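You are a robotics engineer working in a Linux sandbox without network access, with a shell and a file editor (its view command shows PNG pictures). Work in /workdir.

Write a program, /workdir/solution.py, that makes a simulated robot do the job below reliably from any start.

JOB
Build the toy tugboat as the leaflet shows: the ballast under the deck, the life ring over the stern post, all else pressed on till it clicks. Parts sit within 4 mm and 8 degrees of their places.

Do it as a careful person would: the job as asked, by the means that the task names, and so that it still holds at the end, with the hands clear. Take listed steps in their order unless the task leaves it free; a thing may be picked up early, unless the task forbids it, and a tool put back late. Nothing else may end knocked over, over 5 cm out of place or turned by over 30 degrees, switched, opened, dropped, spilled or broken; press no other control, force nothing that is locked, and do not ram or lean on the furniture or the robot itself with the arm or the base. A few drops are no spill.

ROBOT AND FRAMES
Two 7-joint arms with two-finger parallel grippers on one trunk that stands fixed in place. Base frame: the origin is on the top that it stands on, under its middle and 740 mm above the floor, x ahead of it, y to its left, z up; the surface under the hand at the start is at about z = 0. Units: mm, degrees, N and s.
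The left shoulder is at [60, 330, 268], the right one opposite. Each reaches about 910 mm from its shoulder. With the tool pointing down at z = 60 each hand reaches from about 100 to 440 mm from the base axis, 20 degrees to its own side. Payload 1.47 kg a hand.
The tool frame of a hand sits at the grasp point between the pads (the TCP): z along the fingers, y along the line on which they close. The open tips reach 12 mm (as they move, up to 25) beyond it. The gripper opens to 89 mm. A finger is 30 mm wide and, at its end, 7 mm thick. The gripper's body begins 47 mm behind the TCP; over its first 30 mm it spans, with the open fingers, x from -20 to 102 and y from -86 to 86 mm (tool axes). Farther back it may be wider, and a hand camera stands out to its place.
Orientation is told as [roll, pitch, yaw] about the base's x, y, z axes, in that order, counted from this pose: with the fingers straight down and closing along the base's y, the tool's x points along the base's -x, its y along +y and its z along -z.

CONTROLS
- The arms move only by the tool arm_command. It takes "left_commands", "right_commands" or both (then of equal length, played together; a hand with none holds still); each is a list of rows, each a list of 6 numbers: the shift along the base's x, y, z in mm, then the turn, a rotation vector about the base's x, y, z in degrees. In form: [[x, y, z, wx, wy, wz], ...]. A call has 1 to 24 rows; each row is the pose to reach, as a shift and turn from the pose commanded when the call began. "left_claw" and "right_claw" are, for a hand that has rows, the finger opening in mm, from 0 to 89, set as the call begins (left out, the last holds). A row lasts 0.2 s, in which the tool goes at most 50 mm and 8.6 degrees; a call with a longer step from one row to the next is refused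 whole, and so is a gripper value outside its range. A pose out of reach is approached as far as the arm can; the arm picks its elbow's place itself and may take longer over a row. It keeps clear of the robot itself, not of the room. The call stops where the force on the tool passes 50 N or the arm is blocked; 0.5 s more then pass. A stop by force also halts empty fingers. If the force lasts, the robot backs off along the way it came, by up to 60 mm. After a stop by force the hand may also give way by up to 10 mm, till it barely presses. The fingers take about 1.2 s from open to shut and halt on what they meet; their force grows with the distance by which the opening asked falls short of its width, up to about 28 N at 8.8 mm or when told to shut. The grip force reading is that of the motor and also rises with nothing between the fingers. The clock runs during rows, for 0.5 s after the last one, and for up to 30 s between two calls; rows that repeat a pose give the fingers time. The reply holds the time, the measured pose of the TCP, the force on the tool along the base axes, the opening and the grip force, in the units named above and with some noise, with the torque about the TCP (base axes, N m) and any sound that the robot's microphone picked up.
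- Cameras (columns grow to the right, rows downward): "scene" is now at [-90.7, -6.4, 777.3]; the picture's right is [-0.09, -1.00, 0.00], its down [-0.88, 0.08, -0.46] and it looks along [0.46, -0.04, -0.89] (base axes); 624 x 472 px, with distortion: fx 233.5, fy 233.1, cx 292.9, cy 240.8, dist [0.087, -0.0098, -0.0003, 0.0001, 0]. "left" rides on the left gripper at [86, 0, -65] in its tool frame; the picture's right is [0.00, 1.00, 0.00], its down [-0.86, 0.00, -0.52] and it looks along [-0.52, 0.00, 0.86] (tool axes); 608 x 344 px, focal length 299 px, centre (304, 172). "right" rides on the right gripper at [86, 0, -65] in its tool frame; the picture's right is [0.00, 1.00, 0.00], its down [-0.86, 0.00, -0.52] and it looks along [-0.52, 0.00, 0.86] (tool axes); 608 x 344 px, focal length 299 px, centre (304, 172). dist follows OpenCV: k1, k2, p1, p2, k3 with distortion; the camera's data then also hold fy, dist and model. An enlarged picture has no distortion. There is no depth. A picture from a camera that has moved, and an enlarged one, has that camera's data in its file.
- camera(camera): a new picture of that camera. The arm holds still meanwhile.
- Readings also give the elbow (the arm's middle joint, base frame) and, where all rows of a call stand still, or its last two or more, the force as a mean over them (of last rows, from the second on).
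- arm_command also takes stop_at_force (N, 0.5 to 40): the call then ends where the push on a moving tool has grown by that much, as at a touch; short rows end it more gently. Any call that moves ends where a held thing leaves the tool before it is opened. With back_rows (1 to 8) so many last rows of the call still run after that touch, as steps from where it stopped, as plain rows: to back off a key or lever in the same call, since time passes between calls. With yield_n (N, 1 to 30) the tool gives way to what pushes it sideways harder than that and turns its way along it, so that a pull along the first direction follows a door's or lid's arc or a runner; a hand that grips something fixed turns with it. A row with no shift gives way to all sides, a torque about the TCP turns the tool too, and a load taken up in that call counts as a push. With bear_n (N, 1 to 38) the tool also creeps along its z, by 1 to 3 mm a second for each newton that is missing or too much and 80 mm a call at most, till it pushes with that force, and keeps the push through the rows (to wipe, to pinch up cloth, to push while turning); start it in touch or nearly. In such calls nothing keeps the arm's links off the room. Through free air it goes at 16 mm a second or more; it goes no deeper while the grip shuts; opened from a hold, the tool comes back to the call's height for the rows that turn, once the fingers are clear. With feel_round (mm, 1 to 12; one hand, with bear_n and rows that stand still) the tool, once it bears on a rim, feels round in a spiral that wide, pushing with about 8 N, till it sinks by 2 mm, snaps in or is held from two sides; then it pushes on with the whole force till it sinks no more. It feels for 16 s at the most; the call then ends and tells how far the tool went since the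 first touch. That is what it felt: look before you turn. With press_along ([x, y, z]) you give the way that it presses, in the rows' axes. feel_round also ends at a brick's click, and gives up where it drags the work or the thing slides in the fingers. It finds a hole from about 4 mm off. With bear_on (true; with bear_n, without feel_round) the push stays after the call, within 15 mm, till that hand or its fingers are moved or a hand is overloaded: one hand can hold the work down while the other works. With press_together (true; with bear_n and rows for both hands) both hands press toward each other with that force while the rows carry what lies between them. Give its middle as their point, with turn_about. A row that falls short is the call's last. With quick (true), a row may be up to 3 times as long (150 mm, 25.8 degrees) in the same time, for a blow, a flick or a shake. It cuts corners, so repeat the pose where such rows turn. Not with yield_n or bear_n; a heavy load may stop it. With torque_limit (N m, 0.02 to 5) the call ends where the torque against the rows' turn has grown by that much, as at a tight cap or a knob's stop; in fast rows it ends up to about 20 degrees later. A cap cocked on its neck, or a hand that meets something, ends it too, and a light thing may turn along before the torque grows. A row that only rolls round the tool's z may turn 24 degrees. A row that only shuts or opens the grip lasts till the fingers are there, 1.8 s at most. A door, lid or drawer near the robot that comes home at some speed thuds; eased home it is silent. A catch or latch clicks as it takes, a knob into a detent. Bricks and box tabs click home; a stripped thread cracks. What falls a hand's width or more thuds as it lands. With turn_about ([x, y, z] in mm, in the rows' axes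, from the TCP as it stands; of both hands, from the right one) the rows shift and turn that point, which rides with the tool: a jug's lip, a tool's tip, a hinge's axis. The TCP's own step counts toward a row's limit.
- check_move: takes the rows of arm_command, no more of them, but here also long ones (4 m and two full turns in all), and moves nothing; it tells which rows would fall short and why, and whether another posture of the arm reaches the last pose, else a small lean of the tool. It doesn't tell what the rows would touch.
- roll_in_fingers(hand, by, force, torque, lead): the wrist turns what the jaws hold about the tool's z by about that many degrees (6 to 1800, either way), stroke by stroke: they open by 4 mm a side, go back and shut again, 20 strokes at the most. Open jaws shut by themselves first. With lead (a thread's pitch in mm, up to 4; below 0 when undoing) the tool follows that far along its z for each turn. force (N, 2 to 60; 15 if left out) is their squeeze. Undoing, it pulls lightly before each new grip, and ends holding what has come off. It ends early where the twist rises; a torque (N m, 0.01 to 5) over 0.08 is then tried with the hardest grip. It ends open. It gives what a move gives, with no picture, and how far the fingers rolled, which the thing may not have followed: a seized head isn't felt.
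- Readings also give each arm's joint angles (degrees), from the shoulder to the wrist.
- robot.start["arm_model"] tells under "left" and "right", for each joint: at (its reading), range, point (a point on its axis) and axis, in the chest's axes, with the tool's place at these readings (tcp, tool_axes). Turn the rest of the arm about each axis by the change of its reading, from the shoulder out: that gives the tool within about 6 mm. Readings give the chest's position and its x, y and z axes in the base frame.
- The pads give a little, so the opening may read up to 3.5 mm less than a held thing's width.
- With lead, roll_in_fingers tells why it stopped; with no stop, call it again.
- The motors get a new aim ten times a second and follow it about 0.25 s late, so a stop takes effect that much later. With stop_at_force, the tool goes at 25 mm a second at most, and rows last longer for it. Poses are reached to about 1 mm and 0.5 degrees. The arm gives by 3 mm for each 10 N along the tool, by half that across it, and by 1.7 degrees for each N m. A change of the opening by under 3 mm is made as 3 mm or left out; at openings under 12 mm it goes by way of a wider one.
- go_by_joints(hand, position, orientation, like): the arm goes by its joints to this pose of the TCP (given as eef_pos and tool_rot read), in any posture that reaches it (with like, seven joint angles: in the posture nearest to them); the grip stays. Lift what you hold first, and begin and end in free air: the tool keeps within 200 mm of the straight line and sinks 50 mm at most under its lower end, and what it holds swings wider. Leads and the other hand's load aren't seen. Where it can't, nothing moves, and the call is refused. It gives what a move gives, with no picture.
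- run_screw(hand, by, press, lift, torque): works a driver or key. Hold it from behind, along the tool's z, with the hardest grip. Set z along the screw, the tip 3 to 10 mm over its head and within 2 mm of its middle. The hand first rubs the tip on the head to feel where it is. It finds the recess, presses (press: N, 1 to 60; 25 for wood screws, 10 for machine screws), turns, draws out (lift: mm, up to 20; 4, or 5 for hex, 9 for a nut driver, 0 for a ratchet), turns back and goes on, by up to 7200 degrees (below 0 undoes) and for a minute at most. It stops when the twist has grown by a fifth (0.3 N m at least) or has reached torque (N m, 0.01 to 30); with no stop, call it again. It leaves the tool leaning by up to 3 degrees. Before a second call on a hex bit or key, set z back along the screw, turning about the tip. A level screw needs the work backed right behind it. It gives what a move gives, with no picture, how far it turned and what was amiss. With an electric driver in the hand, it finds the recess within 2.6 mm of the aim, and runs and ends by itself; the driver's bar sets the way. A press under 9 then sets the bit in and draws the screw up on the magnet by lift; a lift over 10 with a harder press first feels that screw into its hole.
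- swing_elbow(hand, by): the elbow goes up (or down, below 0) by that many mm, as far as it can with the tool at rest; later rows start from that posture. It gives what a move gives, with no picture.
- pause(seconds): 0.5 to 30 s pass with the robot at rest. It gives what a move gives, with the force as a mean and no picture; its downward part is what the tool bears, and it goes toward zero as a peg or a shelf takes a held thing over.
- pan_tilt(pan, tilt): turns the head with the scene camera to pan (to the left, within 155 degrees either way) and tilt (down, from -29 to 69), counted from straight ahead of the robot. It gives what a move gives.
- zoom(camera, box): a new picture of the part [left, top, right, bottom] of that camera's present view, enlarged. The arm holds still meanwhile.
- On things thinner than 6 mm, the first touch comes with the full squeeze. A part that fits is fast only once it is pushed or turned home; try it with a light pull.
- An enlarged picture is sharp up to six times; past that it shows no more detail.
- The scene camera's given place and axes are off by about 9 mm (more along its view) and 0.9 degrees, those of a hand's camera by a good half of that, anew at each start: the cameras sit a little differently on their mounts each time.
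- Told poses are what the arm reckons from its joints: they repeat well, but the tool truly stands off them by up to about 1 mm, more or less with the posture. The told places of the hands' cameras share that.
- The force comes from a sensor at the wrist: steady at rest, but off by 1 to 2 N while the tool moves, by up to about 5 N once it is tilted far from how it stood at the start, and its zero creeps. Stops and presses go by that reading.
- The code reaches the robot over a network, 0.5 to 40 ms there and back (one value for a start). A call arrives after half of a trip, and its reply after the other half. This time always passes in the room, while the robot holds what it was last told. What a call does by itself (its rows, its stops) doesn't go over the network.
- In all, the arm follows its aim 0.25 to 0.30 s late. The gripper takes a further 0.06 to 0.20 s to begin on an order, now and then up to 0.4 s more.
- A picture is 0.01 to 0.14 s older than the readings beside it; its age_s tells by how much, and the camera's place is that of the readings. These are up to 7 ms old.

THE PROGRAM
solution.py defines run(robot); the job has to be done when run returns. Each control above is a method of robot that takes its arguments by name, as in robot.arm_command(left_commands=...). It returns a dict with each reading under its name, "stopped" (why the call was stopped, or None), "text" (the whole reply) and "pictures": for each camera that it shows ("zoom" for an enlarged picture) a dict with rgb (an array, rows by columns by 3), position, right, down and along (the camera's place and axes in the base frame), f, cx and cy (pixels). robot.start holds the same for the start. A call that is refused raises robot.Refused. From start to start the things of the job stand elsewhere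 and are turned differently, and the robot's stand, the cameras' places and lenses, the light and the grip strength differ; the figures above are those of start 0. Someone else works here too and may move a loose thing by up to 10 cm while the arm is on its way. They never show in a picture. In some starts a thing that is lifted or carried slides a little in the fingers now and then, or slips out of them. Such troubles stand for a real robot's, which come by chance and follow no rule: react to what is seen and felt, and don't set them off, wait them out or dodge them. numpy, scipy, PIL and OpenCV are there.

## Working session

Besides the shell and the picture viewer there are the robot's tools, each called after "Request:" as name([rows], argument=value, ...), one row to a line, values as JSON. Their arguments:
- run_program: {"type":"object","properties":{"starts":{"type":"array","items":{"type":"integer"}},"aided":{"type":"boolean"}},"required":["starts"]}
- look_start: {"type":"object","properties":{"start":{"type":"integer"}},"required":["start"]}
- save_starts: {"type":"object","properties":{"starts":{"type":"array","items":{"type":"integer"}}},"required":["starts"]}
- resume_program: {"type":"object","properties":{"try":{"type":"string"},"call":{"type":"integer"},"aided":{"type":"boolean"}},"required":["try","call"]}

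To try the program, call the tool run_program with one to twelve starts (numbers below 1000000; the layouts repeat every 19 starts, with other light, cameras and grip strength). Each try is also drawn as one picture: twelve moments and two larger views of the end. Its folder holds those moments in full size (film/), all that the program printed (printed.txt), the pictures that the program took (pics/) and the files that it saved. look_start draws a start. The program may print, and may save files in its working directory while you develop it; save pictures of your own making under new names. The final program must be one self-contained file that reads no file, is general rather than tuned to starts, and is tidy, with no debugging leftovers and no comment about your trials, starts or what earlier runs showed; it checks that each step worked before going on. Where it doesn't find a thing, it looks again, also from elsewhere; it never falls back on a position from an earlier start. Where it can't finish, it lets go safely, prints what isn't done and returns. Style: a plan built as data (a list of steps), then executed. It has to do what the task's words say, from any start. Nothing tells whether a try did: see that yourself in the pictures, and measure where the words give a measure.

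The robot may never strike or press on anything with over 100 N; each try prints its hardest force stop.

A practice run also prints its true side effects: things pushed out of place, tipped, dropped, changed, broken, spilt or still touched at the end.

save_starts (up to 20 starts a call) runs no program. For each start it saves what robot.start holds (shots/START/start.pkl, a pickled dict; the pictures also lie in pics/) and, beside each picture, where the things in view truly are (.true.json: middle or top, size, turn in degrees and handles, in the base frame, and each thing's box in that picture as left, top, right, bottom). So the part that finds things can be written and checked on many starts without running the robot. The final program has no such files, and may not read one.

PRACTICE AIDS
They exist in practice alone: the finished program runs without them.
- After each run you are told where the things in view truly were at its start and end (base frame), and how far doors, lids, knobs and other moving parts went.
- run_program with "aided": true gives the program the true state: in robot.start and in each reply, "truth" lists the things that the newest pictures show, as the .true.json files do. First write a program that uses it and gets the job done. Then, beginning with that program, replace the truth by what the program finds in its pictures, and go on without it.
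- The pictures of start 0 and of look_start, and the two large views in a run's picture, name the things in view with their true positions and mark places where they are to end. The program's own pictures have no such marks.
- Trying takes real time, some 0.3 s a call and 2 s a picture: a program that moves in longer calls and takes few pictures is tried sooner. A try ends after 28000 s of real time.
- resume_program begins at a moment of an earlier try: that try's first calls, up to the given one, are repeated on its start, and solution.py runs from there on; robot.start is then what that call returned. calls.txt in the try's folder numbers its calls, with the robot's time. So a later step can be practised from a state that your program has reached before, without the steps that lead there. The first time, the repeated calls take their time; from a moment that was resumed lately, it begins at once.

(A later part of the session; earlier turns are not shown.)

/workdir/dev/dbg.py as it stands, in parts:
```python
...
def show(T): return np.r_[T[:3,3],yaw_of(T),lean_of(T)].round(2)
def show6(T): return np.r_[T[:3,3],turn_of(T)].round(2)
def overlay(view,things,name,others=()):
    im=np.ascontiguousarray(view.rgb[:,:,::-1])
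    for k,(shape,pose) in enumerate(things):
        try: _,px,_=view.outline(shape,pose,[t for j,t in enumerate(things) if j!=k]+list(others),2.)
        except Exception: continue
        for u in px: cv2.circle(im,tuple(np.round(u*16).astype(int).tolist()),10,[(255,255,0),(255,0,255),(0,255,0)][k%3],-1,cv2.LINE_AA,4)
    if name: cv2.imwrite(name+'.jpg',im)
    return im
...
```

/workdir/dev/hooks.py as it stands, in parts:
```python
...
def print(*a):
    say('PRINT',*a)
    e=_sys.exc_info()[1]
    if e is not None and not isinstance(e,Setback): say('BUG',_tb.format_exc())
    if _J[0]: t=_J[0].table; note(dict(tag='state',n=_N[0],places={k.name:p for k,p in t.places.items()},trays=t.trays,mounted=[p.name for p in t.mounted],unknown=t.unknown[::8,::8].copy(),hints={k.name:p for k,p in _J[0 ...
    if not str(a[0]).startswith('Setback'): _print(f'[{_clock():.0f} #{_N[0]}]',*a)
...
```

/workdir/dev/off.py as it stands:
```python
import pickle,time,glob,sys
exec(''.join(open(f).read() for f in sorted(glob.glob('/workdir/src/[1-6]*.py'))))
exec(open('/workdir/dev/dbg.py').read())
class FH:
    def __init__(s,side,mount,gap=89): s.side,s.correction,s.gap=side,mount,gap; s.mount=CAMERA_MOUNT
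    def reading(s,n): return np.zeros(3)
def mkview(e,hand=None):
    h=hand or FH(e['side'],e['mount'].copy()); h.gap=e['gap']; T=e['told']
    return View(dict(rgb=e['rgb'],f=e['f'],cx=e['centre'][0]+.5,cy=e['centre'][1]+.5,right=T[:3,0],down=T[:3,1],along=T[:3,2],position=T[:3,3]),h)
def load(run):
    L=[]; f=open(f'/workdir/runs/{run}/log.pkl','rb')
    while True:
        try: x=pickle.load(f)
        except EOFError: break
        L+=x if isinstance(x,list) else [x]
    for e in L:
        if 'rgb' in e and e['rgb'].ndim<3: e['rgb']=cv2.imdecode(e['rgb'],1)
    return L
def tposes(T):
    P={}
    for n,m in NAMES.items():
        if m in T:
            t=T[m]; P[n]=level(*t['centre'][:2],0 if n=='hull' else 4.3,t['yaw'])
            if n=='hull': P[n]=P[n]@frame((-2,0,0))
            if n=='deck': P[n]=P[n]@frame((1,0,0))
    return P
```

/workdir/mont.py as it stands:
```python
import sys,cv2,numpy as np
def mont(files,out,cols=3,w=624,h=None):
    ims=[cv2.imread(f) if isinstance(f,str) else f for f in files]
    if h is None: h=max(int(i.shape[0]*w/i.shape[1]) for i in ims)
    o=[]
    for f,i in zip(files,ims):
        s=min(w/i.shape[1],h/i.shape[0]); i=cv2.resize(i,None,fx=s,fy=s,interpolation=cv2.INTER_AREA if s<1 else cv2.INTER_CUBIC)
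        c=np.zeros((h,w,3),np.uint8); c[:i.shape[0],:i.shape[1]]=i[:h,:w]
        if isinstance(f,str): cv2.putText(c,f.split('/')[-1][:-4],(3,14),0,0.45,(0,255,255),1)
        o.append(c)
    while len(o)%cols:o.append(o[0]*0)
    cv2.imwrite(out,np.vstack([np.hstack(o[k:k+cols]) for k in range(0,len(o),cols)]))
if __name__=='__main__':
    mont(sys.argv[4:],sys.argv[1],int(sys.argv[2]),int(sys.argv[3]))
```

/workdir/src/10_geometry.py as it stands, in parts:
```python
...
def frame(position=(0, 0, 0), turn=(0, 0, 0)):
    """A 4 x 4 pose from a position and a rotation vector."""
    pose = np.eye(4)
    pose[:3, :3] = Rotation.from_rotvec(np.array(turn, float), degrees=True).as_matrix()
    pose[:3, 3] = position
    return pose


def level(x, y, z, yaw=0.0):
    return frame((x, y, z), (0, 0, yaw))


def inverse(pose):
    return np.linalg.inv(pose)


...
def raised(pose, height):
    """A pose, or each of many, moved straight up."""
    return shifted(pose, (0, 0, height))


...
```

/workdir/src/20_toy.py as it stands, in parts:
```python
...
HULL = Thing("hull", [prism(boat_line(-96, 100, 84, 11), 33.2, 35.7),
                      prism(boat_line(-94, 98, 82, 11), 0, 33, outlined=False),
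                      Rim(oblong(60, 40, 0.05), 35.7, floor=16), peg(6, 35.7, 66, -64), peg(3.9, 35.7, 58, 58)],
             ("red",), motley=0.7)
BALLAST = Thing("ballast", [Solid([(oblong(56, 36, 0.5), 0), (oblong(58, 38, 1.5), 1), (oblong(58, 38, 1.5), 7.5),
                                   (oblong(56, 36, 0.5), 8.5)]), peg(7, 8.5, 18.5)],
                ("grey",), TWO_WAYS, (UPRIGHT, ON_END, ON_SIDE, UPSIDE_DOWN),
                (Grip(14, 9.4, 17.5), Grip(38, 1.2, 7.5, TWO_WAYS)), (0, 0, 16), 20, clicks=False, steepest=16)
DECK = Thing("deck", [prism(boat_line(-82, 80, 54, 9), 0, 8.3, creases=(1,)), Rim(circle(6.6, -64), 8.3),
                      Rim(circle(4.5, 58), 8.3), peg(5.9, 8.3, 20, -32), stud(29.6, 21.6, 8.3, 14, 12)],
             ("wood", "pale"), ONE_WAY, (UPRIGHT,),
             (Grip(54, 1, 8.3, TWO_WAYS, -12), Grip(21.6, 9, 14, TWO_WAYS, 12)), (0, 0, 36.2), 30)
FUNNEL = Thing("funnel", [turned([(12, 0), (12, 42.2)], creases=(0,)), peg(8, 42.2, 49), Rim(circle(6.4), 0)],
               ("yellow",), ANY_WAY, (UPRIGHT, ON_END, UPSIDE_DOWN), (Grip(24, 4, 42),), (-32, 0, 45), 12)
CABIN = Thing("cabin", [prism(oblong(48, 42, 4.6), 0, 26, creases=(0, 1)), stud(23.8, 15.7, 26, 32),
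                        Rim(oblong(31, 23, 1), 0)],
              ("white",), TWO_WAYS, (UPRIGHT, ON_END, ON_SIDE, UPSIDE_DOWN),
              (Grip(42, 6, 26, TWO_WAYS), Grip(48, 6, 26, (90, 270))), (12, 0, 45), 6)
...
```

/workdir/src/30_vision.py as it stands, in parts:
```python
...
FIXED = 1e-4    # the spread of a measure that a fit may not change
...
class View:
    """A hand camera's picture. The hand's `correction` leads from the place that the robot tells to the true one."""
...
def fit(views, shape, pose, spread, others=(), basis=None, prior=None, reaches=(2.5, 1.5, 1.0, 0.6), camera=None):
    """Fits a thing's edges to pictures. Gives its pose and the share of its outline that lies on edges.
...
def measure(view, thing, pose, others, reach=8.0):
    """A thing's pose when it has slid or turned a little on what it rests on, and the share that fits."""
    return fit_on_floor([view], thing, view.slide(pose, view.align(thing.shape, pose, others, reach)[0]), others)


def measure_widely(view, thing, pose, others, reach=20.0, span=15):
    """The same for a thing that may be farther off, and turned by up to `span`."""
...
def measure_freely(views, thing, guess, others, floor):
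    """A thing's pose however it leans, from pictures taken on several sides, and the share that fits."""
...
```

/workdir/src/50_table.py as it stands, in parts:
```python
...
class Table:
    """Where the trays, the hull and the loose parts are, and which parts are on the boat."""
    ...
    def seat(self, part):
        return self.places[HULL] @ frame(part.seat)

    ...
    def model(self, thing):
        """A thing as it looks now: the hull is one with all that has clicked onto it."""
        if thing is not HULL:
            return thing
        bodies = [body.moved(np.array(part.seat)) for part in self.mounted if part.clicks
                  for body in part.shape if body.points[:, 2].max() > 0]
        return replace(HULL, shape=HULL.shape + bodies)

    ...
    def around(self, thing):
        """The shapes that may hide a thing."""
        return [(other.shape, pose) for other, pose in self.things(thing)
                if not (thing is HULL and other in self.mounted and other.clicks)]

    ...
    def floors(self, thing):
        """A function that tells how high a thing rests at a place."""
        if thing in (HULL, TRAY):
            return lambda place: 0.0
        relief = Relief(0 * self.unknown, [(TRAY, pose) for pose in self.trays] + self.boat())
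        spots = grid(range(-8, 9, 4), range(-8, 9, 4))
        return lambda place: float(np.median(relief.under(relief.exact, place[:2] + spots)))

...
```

View /tmp/m.png

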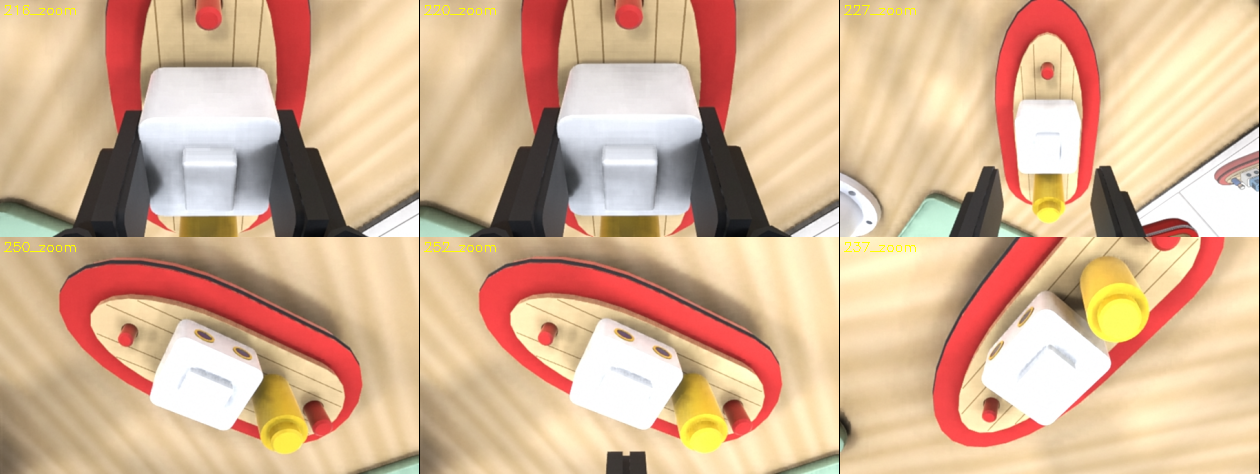

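```bash
cd /workdir && cat > dev/pic.py <<'EOF'
exec(open('/workdir/dev/d2.py').read().split("if __name__")[0]); import json
def pview(run,name,hand,gap=89):
    j=json.load(open(f'/workdir/runs/{run}/pics/{name}.json')); j['rgb']=cv2.imread(f'/workdir/runs/{run}/pics/{name}.png')[:,:,::-1].copy(); hand.gap=gap
    return View(j,hand)
def pcal(run,names,side,hull):
    h=FH(side,np.eye(4)); V=[pview(run,n,h) for n in names]
    pose,share=fit(V,HULL.shape,hull,[8,8,FIXED,FIXED,FIXED,5],reaches=(16,12,8,5,3,2,1.2,.8,.6),camera=[4,4,8,.6,.6,.6])
    print('cal',show(pose),share,show6(h.correction)); return h
EOF
cat > /tmp/a.py <<'EOF'
exec(open('/workdir/dev/pic.py').read())
R='027_start1906'; h=pcal(R,['051_zoom','054_zoom','058_zoom','062_zoom'],'right',level(231,-72,0,122)@frame((-2,0,0)))
t=Table(); t.mounted=[BALLAST,DECK,FUNNEL]; t.places[HULL]=level(228,-71,0,123)@frame((-2,0,0)); t.places[CABIN]=t.seat(CABIN)
ims=[]
for n,gap in (('227_zoom',49),('250_zoom',89),('252_zoom',0)):
    v=pview(R,n,h,gap); p,s=measure_widely(v,t.model(HULL),t.places[HULL],t.around(HULL)); t.places[HULL]=p
    for dz in (0,1,2):
        q,s2=measure(v,CABIN,raised(t.seat(CABIN),dz),t.around(CABIN),3.0); print(n,show(p),round(s,2),dz,show6(inverse(t.seat(CABIN))@q),round(s2,2))
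    ims.append(overlay(v,[(CABIN.shape,q)],None))
V=[pview(R,n,h) for n in('237_zoom','241_zoom','245_zoom')]
q,s=measure_freely(V,CABIN,t.seat(CABIN),t.around(CABIN),t.floors(CABIN)); print(show6(inverse(t.seat(CABIN))@q),s)
EOF
python3 /tmp/a.py; grep -h "  seat " runs/01[89]*/trace.txt runs/02*/trace.txt | sed 's/.*seat \([a-z ]*\) \[[^]]*\] \([0-9.]*\).*/\2 \1/' | sort -n | head -14 | tr '\n' ';'; echo; for k in "locate" "held" "slip"; do echo $k; grep -h "  $k " runs/019*/trace.txt runs/026*/trace.txt | sed "s/.*  $k \([a-z ]*\) \[[^]]*\] \[*\([0-9.]*\)\(, \([0-9.]*\)\)*.*/\2 \4 \1/" | awk '{m=$1; if($2+0>0&&$2<m)m=$2; print m,$NF}' | sort -n | head -10 | tr '\n' ';'; echo; done
```

```text
cal [230.38 -74.77   0.   122.66   0.  ] 0.9362767410104689 [-0.53 -5.7   3.48 -0.48  0.42  0.02]
227_zoom [228.24 -73.77   0.   123.24   0.  ] 0.97 0 [-1.01  0.69  0.    0.    0.   -1.28] 0.44
227_zoom [228.24 -73.77   0.   123.24   0.  ] 0.97 1 [-0.36  0.4   1.    0.    0.   -1.05] 0.53
227_zoom [228.24 -73.77   0.   123.24   0.  ] 0.97 2 [ 0.25  0.42  2.    0.   -0.   -1.37] 0.55
250_zoom [228.14 -74.45   0.   123.24   0.  ] 0.96 0 [-0.33  0.62  0.    0.   -0.   -0.95] 0.72
250_zoom [228.14 -74.45   0.   123.24   0.  ] 0.96 1 [-0.12  0.22  1.    0.    0.   -0.48] 0.77
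250_zoom [228.14 -74.45   0.   123.24   0.  ] 0.96 2 [ 0.18 -0.41  2.    0.    0.   -0.17] 0.74
252_zoom [228.21 -74.39   0.   123.21   0.  ] 0.96 0 [-0.34  0.83  0.    0.   -0.   -0.8 ] 0.57
252_zoom [228.21 -74.39   0.   123.21   0.  ] 0.96 1 [-0.17  0.36  1.    0.   -0.   -0.56] 0.58
252_zoom [228.21 -74.39   0.   123.21   0.  ] 0.96 2 [ 0.1  -0.17  2.    0.    0.   -0.3 ] 0.58
[ 0.07  0.44  1.35  0.84  0.1  -0.26] 0.8111888111888111
0.56 deck;0.59 deck;0.66 deck;0.66 deck;0.67 deck;0.69 deck;0.72 deck;0.73 deck;0.73 deck;0.75 roof;0.76 ballast;0.76 ballast;0.77 cabin;0.78 ballast;
locate
0.8 ballast;0.82 funnel;0.83 sailor;0.84 sailor;0.84 sailor;0.85 sailor;0.85 sailor;0.86 lamp;0.87 sailor;0.87 sailor;
held
0.63 sailor;0.66 ballast;0.67 sailor;0.69 ballast;0.69 ballast;0.69 ballast;0.69 wheelhouse;0.71 wheelhouse;0.72 cabin;0.72 sailor;
slip
0.62 ballast;0.77 ballast;0.77 ballast;0.77 wheelhouse;0.77 wheelhouse;0.78 ballast;0.8 cabin;0.82 ballast;0.83 ballast;0.83 wheelhouse;
```

```bash
cd /workdir && ls && wc -l src/*.py && cat src/60_job.py
```

```text
build.sh
dev
mont.py
old
pics
runs
shots
show.py
solution.py
src
start0
  177 src/10_geometry.py
   96 src/20_toy.py
  304 src/30_vision.py
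   97 src/34_colours.py
   57 src/36_relief.py
   78 src/38_arm.py
  188 src/40_hand.py
  161 src/42_planning.py
  127 src/50_table.py
  694 src/60_job.py
 1979 total

# ---------------------------------------------------------------- getting about

PARKED = (380, 80, 350, 0, 0, 0)
LOOKOUTS = [(radius, bearing, 400, 0, -25, 0) for radius, bearing in ((270, 30), (470, -5), (330, -55), (250, -15))]


@dataclass
class Load:
    """A part in a hand; `held` is its pose in the tool's frame."""
    hand: Hand
    part: Thing
    width: float
    held: np.ndarray
    misses: int = 0

    @property
    def points(self):
        return carry(self.held, self.part.points)

    @property
    def pose(self):
        return self.hand.pose @ self.held

    @property
    def is_sidelong(self):
        return lean_of(self.held) < 135

    @property
    def hides_boat(self):
        return self.part is DECK or self.is_sidelong

    def tool_for(self, pose):
        return pose @ inverse(self.held)


class Mover:
    """Takes the hands over the table, one at a time."""

    def __init__(self, robot):
        readings = dict(robot.start)
        self.hands = [Hand(robot, readings, side) for side in ("left", "right")]
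        self.table, self.load = Table(), None
        self.hints = {}    # where to look first for the things that have been lost

    def stance(self, hand, stance):
        """A stance of the left arm as a pose of either hand."""
        return hand.arm.poses(np.multiply(stance, [1, np.sign(hand.arm.foot[1]), 1, 1, 1, 1]))

    def is_parked(self, hand):
        return distance(hand.pose, self.stance(hand, PARKED)) < 30

    def park(self, hand):
        if self.is_parked(hand):
            return
        parked = self.stance(hand, PARKED)
        with suppress(Setback):
            self.travel(hand, parked)
        if not self.is_parked(hand):
            self.step(hand, raised(hand.pose, max(380 - hand.pose[2, 3], 0)), pace=25)
            hand.go_by_joints(parked)
        elif hand.swivel > 25:
            with suppress(Setback):
                hand.go_by_joints(parked)

    def wake(self):
        """Raises the hands and turns their cameras outward."""
        for hand in self.hands:
            first = hand.arm.stances(hand.pose)
            wrist = -hand.arm.axes[0, 2] * hand.joints[6]
            first[3] = wrist + wrap(first[3] - wrist)
            self.step(hand, raised(hand.pose, max(340 - first[2], 0)), pace=25)
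            first[2] = hand.pose[2, 3]
            hand.follow(hand.arm.poses(np.linspace(first, [*first[:3], 0, 0, 0], 200)))

    def clear(self):
        """Takes both hands out of the way."""
        for hand in sorted(self.hands, key=lambda hand: -abs(hand.pose[1, 3])):
            self.park(hand)

    def make_way(self, hand):
        for other in self.hands:
            if other is not hand:
                self.park(other)

    def outline(self, hand, gap=None, load=None):
        """The points of a hand and of what it holds, which may slide a little."""
        gap = min(round(hand.gap if gap is None else gap), 79)
        if load is None:
            load = self.load.points if self.load and self.load.hand is hand else np.zeros((0, 3))
        return np.vstack([finger_points(gap, 1.0)[::5], body_points(gap), load, load + [0, 0, 6]])

    def find_way(self, hand, legs, relief):
        """A way for the first of some legs, if the arm can go them all.

        A leg is the pose at its end, the pose to which the tool sinks from there, and the hand's points."""
        start, marks, ways = hand.pose, [], []
        for end, goal, points in legs:
            found = routes(hand.arm, start, end, points, relief, self.table.top())[:3]
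            way = next((way for way in found if hand.can([*marks, *way[::25], goal])), None)
            if way is None:
                return None
            start, marks, ways = goal, [*marks, *way[::25], goal], [*ways, way]
        return ways[0]

    def go(self, hand, way, end, claw=None):
        """Rises to a way, follows it and sinks to its end."""
        arrived = distance(hand.pose, way[0]) < 3 or not hand.move(way[0], pace=25)["stopped"]
        arrived = arrived and hand.follow(way, claw)
        arrived = arrived and (distance(hand.pose, end) < 3 or not hand.move(end, pace=25)["stopped"])
        self.check_load()
        if not arrived or distance(hand.pose, end) > 6:
            raise Setback(f"the {hand.side} hand fell short of its aim")
        with suppress(Setback):
            hand.lift_elbow()

    def step(self, hand, end, pace):
        """A short, straight move."""
        stopped = hand.move(end, pace)["stopped"]
        self.check_load()
        if stopped or distance(hand.pose, end) > 4:
            raise Setback(f"the {hand.side} hand fell short of its aim")

    def travel(self, hand, end):
        way = self.find_way(hand, [(end, end, self.outline(hand))], self.table.relief())
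        if way is None:
            raise Setback(f"the {hand.side} hand has no free way")
        self.go(hand, way, end)

    def visit(self, hand, poses, costs):
        """Goes to the best of some poses that the hand can get to."""
        self.make_way(hand)
        relief = self.table.relief()
        costs = costs + strain(hand.arm, poses, min(round(hand.gap), 79), relief)
        for pose in poses[np.argsort(costs)[:min(10, np.isfinite(costs).sum())]]:
            way = self.find_way(hand, [(pose, pose, self.outline(hand))], relief)
            if way is not None:
                return self.go(hand, way, pose)
        raise Setback(f"the {hand.side} hand can't get to where it has to")

    def look_at(self, hand, point, reach, twist=0, tilts=(-30, -15, 0), aside=0, leeway=180):
        poses = vantages(hand.arm, point, reach, tilts, aside)
        off = np.abs(wrap(hand.arm.stances(poses)[:, 3] - twist))
        self.visit(hand, poses, np.where(off <= leeway, off / 12, np.inf))

    def hand_for(self, point):
        if self.load:
            return self.load.hand
        reaches = [np.linalg.norm((point - hand.arm.foot)[:2]) for hand in self.hands]
        costs = [abs(own - 380) + 3 * max(260 - other, 0) + 100 * self.is_parked(hand)
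                 for hand, own, other in zip(self.hands, reaches, reaches[::-1])]
        return self.hands[np.argmin(costs)]

    def check_load(self):
        load = self.load
        if load and load.hand.gap < load.width - 4:
            self.load, self.hints[load.part] = None, load.pose
            load.hand.call("pause", seconds=2)
            raise Setback(f"the {load.part.name} slipped out of the fingers")


# ---------------------------------------------------------------- finding things

class Finder(Mover):
    """Keeps what is known of the table true."""

    sights = ()

    def survey(self):
        """Looks over the whole table."""
        sights = []
        for hand in [self.load.hand] if self.load else sorted(self.hands, key=self.is_parked):
            self.make_way(hand)
            self.open_up(hand)
            for stance in LOOKOUTS:
                self.travel(hand, self.stance(hand, stance))
                sights.append(Sight(hand.look()))
        if not self.load:
            self.sights, self.table.unknown = sights, carve(sights)
        self.table.notice(sights, self.load and self.load.part)
        return sights

    def open_up(self, hand):
        """Takes empty fingers out of the camera's view."""
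        if not self.load and hand.gap < 80:
            hand.grip(89)

    def glance(self, point, twist):
        """Looks over the table round a point."""
        hand = self.hand_for(point)
        self.look_at(hand, point * [1, 1, 0], 350, twist, tilts=(-30, -15))
        self.open_up(hand)
        sights = [Sight(hand.look())]
        self.table.notice(sights, self.load and self.load.part)
        return sights

    def search(self, thing):
        """Makes sure that a thing's place is known: looks where it last was, then everywhere."""
        table, hint, examined = self.table, self.hints.get(thing), []
        looks = [] if hint is None else [partial(self.glance, hint[:3, 3], twist) for twist in (0, 90, -90)]
        for look in (*looks, self.survey):
            if thing in table.places:
                return
            try:
                sights = look()
            except Setback:
                continue
            if thing is HULL:
                continue
            table.places.pop(thing, None)
            for lead in table.leads(sights, thing, hint):
                if thing not in table.places and len(examined) < 6 and all(
                        np.linalg.norm(carry(lead, thing.middle) - middle) > 20 for middle in examined):
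                    examined.append(carry(lead, thing.middle))
                    self.examine(thing, lead)
        if thing not in table.places:
            raise Setback(f"the {thing.name} is nowhere to be seen")

    def examine(self, part, lead):
        """Looks from three sides at a part that may lie askew, and notes its place if it is there."""
        table, middle, views, sights = self.table, carry(lead, part.middle), [], []
        hand = self.hand_for(middle)
        for twist in (-80, 0, 80, 140, -140):
            if len(views) < 3:
                with suppress(Setback):
                    self.look_at(hand, middle, 210, twist, tilts=(-15, 0), leeway=35)
                    views.append(hand.look(carry(lead, part.points), 25))
                    sights.append(Sight(hand.look()))
        if views:
            pose, share = measure_freely(views, part, lead, table.around(part), table.floors(part))
            if share > 0.7 and any(sight.bears_out(part, pose) for sight in sights):
                table.places[part] = pose
                table.faced.discard(part)

    def lose(self, thing, why):
        self.hints[thing] = self.table.places.pop(thing)
        raise Setback(why)

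    def hidden_by(self, thing):
        """The shapes that may hide a thing."""
        return self.table.around(thing) + ([(self.load.part.shape, self.load.pose)] if self.load else [])

    def locate(self, hand, part):
        """Measures a loose part closely from where the hand is, however it lies."""
        table, known = self.table, self.table.places[part]
        sight, guesses = Sight(hand.look()), []
        for _, pose in sight.sightings(part, table.floors(part)):
            if len(guesses) < 5 and all(angle_between(pose, other) > 35 for other in guesses):
                guesses.append(pose)
        view = hand.look(carry(guesses[0] if guesses else known, part.points), 12)
        others = table.around(part)
        fits = [measure_widely(view, part, known, others), *(measure(view, part, guess, others) for guess in guesses)]
        pose, share = fits[0] if fits[0][1] > 0.85 and part in self.hints else likeliest([view], part, fits, others)
        if share < 0.6:
            self.lose(part, f"the {part.name} isn't where it was")
        if distance(pose, known) > 12:
            table.faced.discard(part)
        yaws = range(360) if part.same_at is ANY_WAY else part.same_at
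        table.places[part] = min((pose @ level(0, 0, 0, yaw) for yaw in yaws), key=lambda p: angle_between(p, known))
        table.notice([sight], part)

    def track_boat(self, hand, view=None):
        """Measures the boat anew: in a close picture if that will do, else in one of all of it. Gives that."""
        table = self.table
        boat, known, others = table.model(HULL), table.places[HULL], self.hidden_by(HULL)
        pose, share = measure(view, boat, known, others, 3.0) if view else (known, 0.0)
        if share < 0.75:
            view = hand.look(carry(known, boat.points), 10)
            pose, share = measure_widely(view, boat, known, others)
        if share < 0.65:
            self.lose(HULL, "the hull isn't where it was")
        table.places[HULL] = pose
        return view

    def calibrate(self, side):
        """Finds how a hand's camera sits on its mount, from the hull as seen in four ways."""
        hand = next(hand for hand in self.hands if hand.side == side)
        self.search(HULL)
        hull, views = self.table.places[HULL], []
        for twist, aside in ((-100, 0), (0, -90), (0, 90), (100, 0)):
            self.look_at(hand, carry(hull, HULL.middle), 220, twist, (0,), aside)
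            views.append(hand.look(carry(hull, HULL.points), 25))
        hand.learn_mount(views)
        pose, share = fit(views, HULL.shape, level(*hull[:2, 3], 0, yaw_of(hull)), [8, 8, FIXED, FIXED, FIXED, 5],
                          reaches=(16, 12, 8, 5, 3, 2, 1.2, 0.8, 0.6), camera=[4, 4, 8, 0.6, 0.6, 0.6])
        if share < 0.78:
            hand.correction = np.eye(4)
            self.lose(HULL, "the hull didn't show alike from all sides")
        self.table.places[HULL] = pose

    def chart(self):
        """Reads the survey's pictures again, now that the cameras are known."""
        hull = self.table.places[HULL]
        self.table.unknown, self.table.places = carve(self.sights), {HULL: hull}
        self.table.notice(self.sights, HULL)

    def face(self, part):
        """Goes round the sailor till its eyes show, and notes where it looks."""
        table = self.table
        hand = self.hand_for(table.places[part][:3, 3])
        for twist in (0, -70, -140, 70, 140):
            try:
                self.look_at(hand, carry(table.places[part], part.middle), 160, twist, (0, 15, 30), leeway=35)
            except Setback:
                continue
            self.locate(hand, part)
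            place = table.places[part]
            if lean_of(place) > 1:
                return
            yaw = gaze(hand.look(carry(place, part.points), 2), place, table.around(part))
            if yaw is not None:
                table.places[part] = level(*place[:3, 3], yaw)
                return table.faced.add(part)


# ---------------------------------------------------------------- taking and putting

class Builder(Finder):
    """Puts the parts on the boat."""

    def __init__(self, robot):
        super().__init__(robot)
        self.tried = {part: [] for part in PARTS}    # the grasps tried so far, as (hand, the tool's pose)
        self.doubts = []

    def spots(self, part, place):
        return self.table.spots(part, place[:3, 3], [hand.arm.foot for hand in self.hands])

    def goal_sets(self, part, place, mount, relief):
        """Where a part may go, the best first: its seat, a free spot on which it stands, its seat with the
        tool at any slant, a spot on which it lies. Gives the goals, how hard it is to go on from each of
        them, and how far the tool may lean on the part."""
        seats, spots, grasps = self.table.seats(part), self.spots(part, place), grasps_of(part)

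        def strains_at(poses):
< truncated lines 359-408 >
...width, carry(inverse(grasp.tool), part.points))
                way = self.find_way(hand, [(raised(take, 60), take, self.outline(hand, grasp.width)),
                                           (self.above(part, goal) @ grasp.tool, put, carried)], relief)
                if way is not None:
                    return hand, grasp, way
                refused.append((hand, take, put))
        if part in self.hints:
            with suppress(Setback):
                self.drag(part)
        self.lose(part, f"no hand can take the {part.name} where it lies")

    def point_at(self, hand, crown, relief):
        """Brings the tips of the shut fingers 45 mm over a point. Gives the pose in which they touch it."""
        poses = hand.arm.poses_at(crown, (-14, -7, 0, 7, 14, 21, 28))
        twist, tilt = hand.arm.stances(poses)[:, 3:5].round().T
        tips = np.c_[np.sign(tilt) * (FINGER_WIDTH / 2 - 1), 0 * tilt, 0 * tilt + finger_reach(0)]
        poses[:, :3, 3] -= (poses[:, :3, :3] @ tips[..., None])[..., 0]
        costs = strain(hand.arm, raised(poses, 1), 0, relief) + np.abs(twist - hand.arm.stances(hand.pose)[3]) / 60
        hand.grip(0)
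        self.visit(hand, raised(poses, 45), costs)
        return raised(hand.pose, -45)

    def drag(self, part):
        """Draws a part toward free ground under the finger tips."""
        place, relief = self.table.places[part], self.table.relief(part)
        points, pulls = carry(place, part.points), np.c_[circle(35, corners=12), np.zeros(12)]
        swept = points + pulls[:, None, None] * np.array([0.3, 0.6, 1])[:, None, None]
        crowding = sum(np.maximum(relief.under(heights, swept) - swept[..., 2], 0).mean((1, 2))
                       for heights in (relief.exact, relief.spread, relief.wide))
        crown = np.r_[carry(place, part.middle)[:2], points[:, 2].max()]
        hand = self.hand_for(crown)
        crowding += np.abs(np.linalg.norm((crown + pulls - hand.arm.foot)[:, :2], axis=1) - 380) / 70
        goal, idle = self.point_at(hand, crown, relief), hand.force
        if hand.touch(raised(goal, -np.ptp(points[:, 2])), pace=2):
            hand.drag(pulls[crowding.argmin()], idle)
        self.withdraw(hand)

    def fetch(self, part, mount):
        table = self.table
        for hand in self.hands:
            if hand.swivel > 75:
                self.park(hand)
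        hand, grasp, way = self.choose_grasp(part, mount)
        planned = table.places[part] @ grasp.tool
        self.tried[part].append((hand, planned))
        self.go(hand, way, raised(planned, 60), grasp.width + OPEN_BY)
        self.locate(hand, part)
        place = table.places[part]
        take = place @ grasp.tool
        if (distance(take, planned) > 15 or angle_between(take, planned) > 20
                or np.isinf(grasp_strains(hand.arm, [grasp], place, table.relief(part))[0])):
            self.tried[part].pop()
            raise Setback(f"the {part.name} needs another grasp")
        self.step(hand, raised(take, 45), pace=15)
        hand.touch(take, pace=2)
        pose, share = measure(hand.look(carry(place, part.points), 8), part, place, table.around(part), 3.0)
        if distance(hand.pose, take) > 2 or share < 0.55 or distance(pose, place) > 3:
            self.withdraw(hand)
            self.lose(part, f"the fingers didn't get round the {part.name}")
        hand.grip(0)
        view = hand.look(carry(place, part.points), 8)
        pose, share = measure(view, part, pose, table.around(part), 2.0)
        if abs(hand.gap - grasp.width) > 1.6 or share < 0.5:
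            self.let_go(hand, grasp.width + OPEN_BY)
            self.lose(part, f"the fingers didn't close on the {part.name} as they should")
        self.load = Load(hand, part, grasp.width, inverse(view.tool) @ pose)
        del table.places[part]
        self.step(hand, raised(take, 60), pace=20)

    def withdraw(self, hand):
        hand.move(raised(hand.pose, max(50, self.table.top() + 25 - hand.pose[2, 3])), pace=20)

    def let_go(self, hand, opening):
        hand.grip(opening)
        self.load = None
        self.withdraw(hand)

    def deliver(self, mount):
        """Takes the load to its seat; failing that, to a free spot."""
        load, table = self.load, self.table
        hand, part, relief = load.hand, load.part, table.relief()
        grasp = Grasp(inverse(load.held), load.width, 0)
        for goals, prospects, steepest in self.goal_sets(part, load.pose, mount and load.misses < 3, relief):
            options = transfers(hand.arm, [grasp], barred([grasp], steepest + 3), goals, prospects, relief)
            for _, _, goal in sorted(options, key=lambda option: option[0])[:8]:
                end = load.tool_for(self.above(part, goal))
                way = self.find_way(hand, [(end, load.tool_for(goal), self.outline(hand, load.width))], relief)
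                if way is not None:
                    self.go(hand, way, end)
                    seated = distance(goal, table.seat(part)) < 1
                    return self.insert(inverse(table.places[HULL]) @ goal) if seated else self.put_down(goal)
        self.release()
        raise Setback(f"there was no way on with the {part.name}")

    def release(self):
        """Lowers the load, however it hangs, till it touches, over free ground if the hand can get there."""
        load = self.load
        hand = load.hand
        spots = [level(*spot, 110) for spot in self.spots(load.part, load.pose)]
        stances = hand.arm.stances(np.array([hand.pose, *spots]))
        stances[:, 3:] = stances[0, 3:]
        with suppress(Setback):
            self.visit(hand, hand.arm.poses(stances), 10.0 * (np.arange(len(stances)) == 0))
        hand.touch(raised(hand.pose, -hand.pose[2, 3]), pace=2)
        self.hints[load.part] = load.pose
        self.let_go(hand, load.width + OPEN_BY)

    def follow_slip(self, view):
        """Measures where the load now sits in the fingers."""
        load = self.load
        pose, share = measure_slip(view, load.part, view.tool @ load.held, self.table.around(load.part))
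        if share > 0.6:
            load.held = inverse(view.tool) @ pose

    def put_down(self, goal):
        load = self.load
        hand = load.hand
        self.follow_slip(hand.look(carry(load.pose, load.part.points), 12))
        self.step(hand, load.tool_for(raised(goal, 12)), pace=15)
        hand.touch(load.tool_for(raised(goal, -10)), pace=1)
        self.check_load()
        self.table.places[load.part] = goal
        self.let_go(hand, load.width + OPEN_BY)

    def offset(self, on_hull):
        """Measures the load and what it is to sit on in one picture. Gives how far it is from its seat."""
        load, table = self.load, self.table
        hand, part = load.hand, load.part
        self.check_load()
        view = hand.look(np.vstack([carry(pose, part.points) for pose in (load.pose, table.seat(part))]), 22)
        self.follow_slip(view)
        if not load.hides_boat:
            self.track_boat(hand, view)
        return (load.pose - table.places[HULL] @ on_hull)[:3, 3]

    def insert(self, on_hull):
        """Lowers the load onto its seat, presses it home and lets go."""
        load, table = self.load, self.table
        hand, part = load.hand, load.part

        def over_seat(height):
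            return load.tool_for(raised(table.places[HULL] @ on_hull, height))

        height, before = load.pose[2, 3] - part.seat[2], table.places[HULL]
        if load.hides_boat:
            self.step_aside(hand)
        self.follow_slip(hand.look(carry(load.pose, part.points), 12))
        self.track_boat(hand)
        if distance(table.places[HULL], before) > 25 or angle_between(table.places[HULL], before) > 10:
            raise Setback("the hull has been moved")
        self.step(hand, over_seat(height), pace=25)
        self.step(hand, over_seat(part.entry + 10), pace=15)
        if np.linalg.norm(self.offset(on_hull)[:2]) > 6:
            raise Setback("the hull has been moved")
        self.step(hand, over_seat(part.entry + 3), pace=5)
        clicks, idle, held = hand.clicks, hand.force, load.held
        if not self.work_in(on_hull):
            load.misses, load.held = load.misses + 1, held
            hand.move(raised(hand.pose, part.entry + 10), pace=8)
            self.check_load()
            self.follow_slip(hand.look(carry(load.pose, part.points), 22))
            raise Setback(f"the {part.name} didn't go onto its seat")
        if part.clicks and hand.clicks <= clicks:
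            self.press(hand, idle, (18, 24, 29))
        self.let_go(hand, load.width + 7)
        table.places[part] = table.places[HULL] @ on_hull
        if hand.clicks > clicks:
            table.add_to_boat(part)

    def step_aside(self, hand):
        """Takes the load out of the way between the camera and the hull."""
        shifts = [(0, side, -120) for side in (0, -50, 50)] if self.load.is_sidelong else [(0, -70, 0), (0, 70, 0)]
        sides = np.array([hand.pose @ frame(shift) for shift in shifts])
        self.step(hand, sides[np.argmin(strain(hand.arm, sides, self.load.width, self.table.relief()))], pace=40)

    def work_in(self, on_hull):
        """Lowers the load and stirs it where it catches. Gives whether it has come to rest on its seat."""
        hand, radii, lowest = self.load.hand, [0.8, 1.5, 2.2, 3.0], self.load.part.entry + 10
        while radii:
            hand.touch(raised(hand.aim, -lowest - 6))
            *aside, height = self.offset(on_hull)
            if height < 3 or np.hypot(*aside) > 4:
                return abs(height) < 3 and np.hypot(*aside) < 4
            hand.stir(radii[0] if height < lowest - 0.7 else radii.pop(0))
            lowest = min(lowest, height)
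        return False

    def press(self, hand, idle, forces):
        """Pushes harder and harder till it clicks or the fingers slide, then eases off."""
        clicks, height = hand.clicks, hand.pose[2, 3]
        for force in forces:
            hand.bear(force, idle)
            if hand.clicks > clicks or hand.pose[2, 3] < height - 6:
                break
        hand.bear(2, idle)

    def press_from_above(self, hand, part):
        """Presses a part home with the tips of the shut fingers. Gives whether it clicked."""
        table = self.table
        crown = carry(table.seat(part), (12, 0, 14) if part is DECK else (0, 0, part.height))
        before, goal = table.places[HULL], self.point_at(hand, crown, table.relief())
        self.check_seat(hand, part)
        goal = table.places[HULL] @ inverse(before) @ goal
        self.step(hand, raised(goal, 8), pace=15)
        clicks, idle = hand.clicks, hand.force
        if hand.touch(raised(goal, -8)):
            self.press(hand, idle, (20, 29, 36, 42, 45))
        self.withdraw(hand)
        self.check_seat(hand, part)
        return hand.clicks > clicks

    def check_seat(self, hand, part):
        """Makes sure that a part which has been put on the boat shows on its seat."""
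        table = self.table
        on_hull = inverse(table.places[HULL]) @ table.places[part]
        view = self.track_boat(hand)
        table.places[part], share = measure(view, part, table.places[HULL] @ on_hull, table.around(part), 3.0)
        if share < 0.5 or not table.is_seated(part):
            self.lose(part, f"the {part.name} isn't on its seat")

    def secure(self, part):
        """Adds a part that is on its seat to the boat; if it has still to click, presses it home first."""
        seat = self.table.seat(part)
        hand = min(self.hands, key=lambda hand: distance(hand.pose, seat))
        if distance(hand.pose, seat) > 130:
            hand = self.hand_for(seat[:3, 3])
            self.look_at(hand, seat[:3, 3], 200)
        self.check_seat(hand, part)
        if part.clicks and not any(self.press_from_above(hand, part) for _ in range(2)):
            self.doubts.append(f"the {part.name} made no click")
        self.table.add_to_boat(part)

    def mount(self, part):
        table = self.table
        for turn in range(6):
            self.search(HULL)
            ready = True
            if not self.load:
                self.search(part)
                if table.is_seated(part):
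                    return self.secure(part)
                if part is SAILOR and part not in table.faced:
                    if lean_of(table.places[part]) < 1:
                        self.face(part)
                    ready = part in table.faced or turn > 3
                self.fetch(part, ready)
            self.deliver(ready)
            if part in table.mounted:
                return
        raise Setback(f"the {part.name} can't be taken to its seat")

    def inspect(self):
        """Looks at the boat from its sides till every part has shown on its seat, but for the two that
        the deck and the roof cover."""
        table, unseen = self.table, [part for part in PARTS if part not in (BALLAST, WHEELHOUSE)]
        self.search(HULL)
        hand = self.hand_for(table.places[HULL][:3, 3])
        for twist in (0, -80, 80):
            with suppress(Setback):
                self.look_at(hand, carry(table.places[HULL], (0, 0, 60)), 230, twist, tilts=(15, 25))
            self.open_up(hand)
            view = self.track_boat(hand)
            fits = {part: measure(view, part, table.seat(part), table.around(part), 2.0) for part in unseen}
            unseen = [part for part, (pose, share) in fits.items()
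                      if share < 0.7 or distance(pose, table.seat(part)) > 3]
            if not unseen:
                return
        self.doubts += [f"the {part.name} didn't show on its seat" for part in unseen]

    def give_up(self):
        """Puts down what is in the hand and takes the hands away."""
        with suppress(*TROUBLES):
            if self.load:
                self.release()
        with suppress(*TROUBLES):
            self.clear()


# ---------------------------------------------------------------- the plan

TROUBLES = (Setback, ArithmeticError, LookupError, ValueError, RuntimeError, cv2.error)
TRIES = 10
PLAN = [
    (Builder.wake,),
    (Builder.clear,),
    (Builder.survey,),
    (Builder.calibrate, "right"),
    (Builder.calibrate, "left"),
    (Builder.chart,),
    *((Builder.mount, part) for part in PARTS),
    (Builder.inspect,),
    (Builder.clear,),
]


def run(robot):
    builder = Builder(robot)
    for action, *arguments in PLAN:
        for _ in range(TRIES):
            try:
                action(builder, *arguments)
                break
            except TROUBLES as trouble:
                print(f"Setback: {trouble}.")
        else:
            builder.give_up()
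            missing = ", ".join(part.name for part in builder.table.missing()) or "nothing"
            print(f"Gave up at the step '{action.__name__}'. Not on the boat: {missing}.")
            return
    print(f"Maybe not done: {'; '.join(builder.doubts)}." if builder.doubts else "The tugboat is built.")
```

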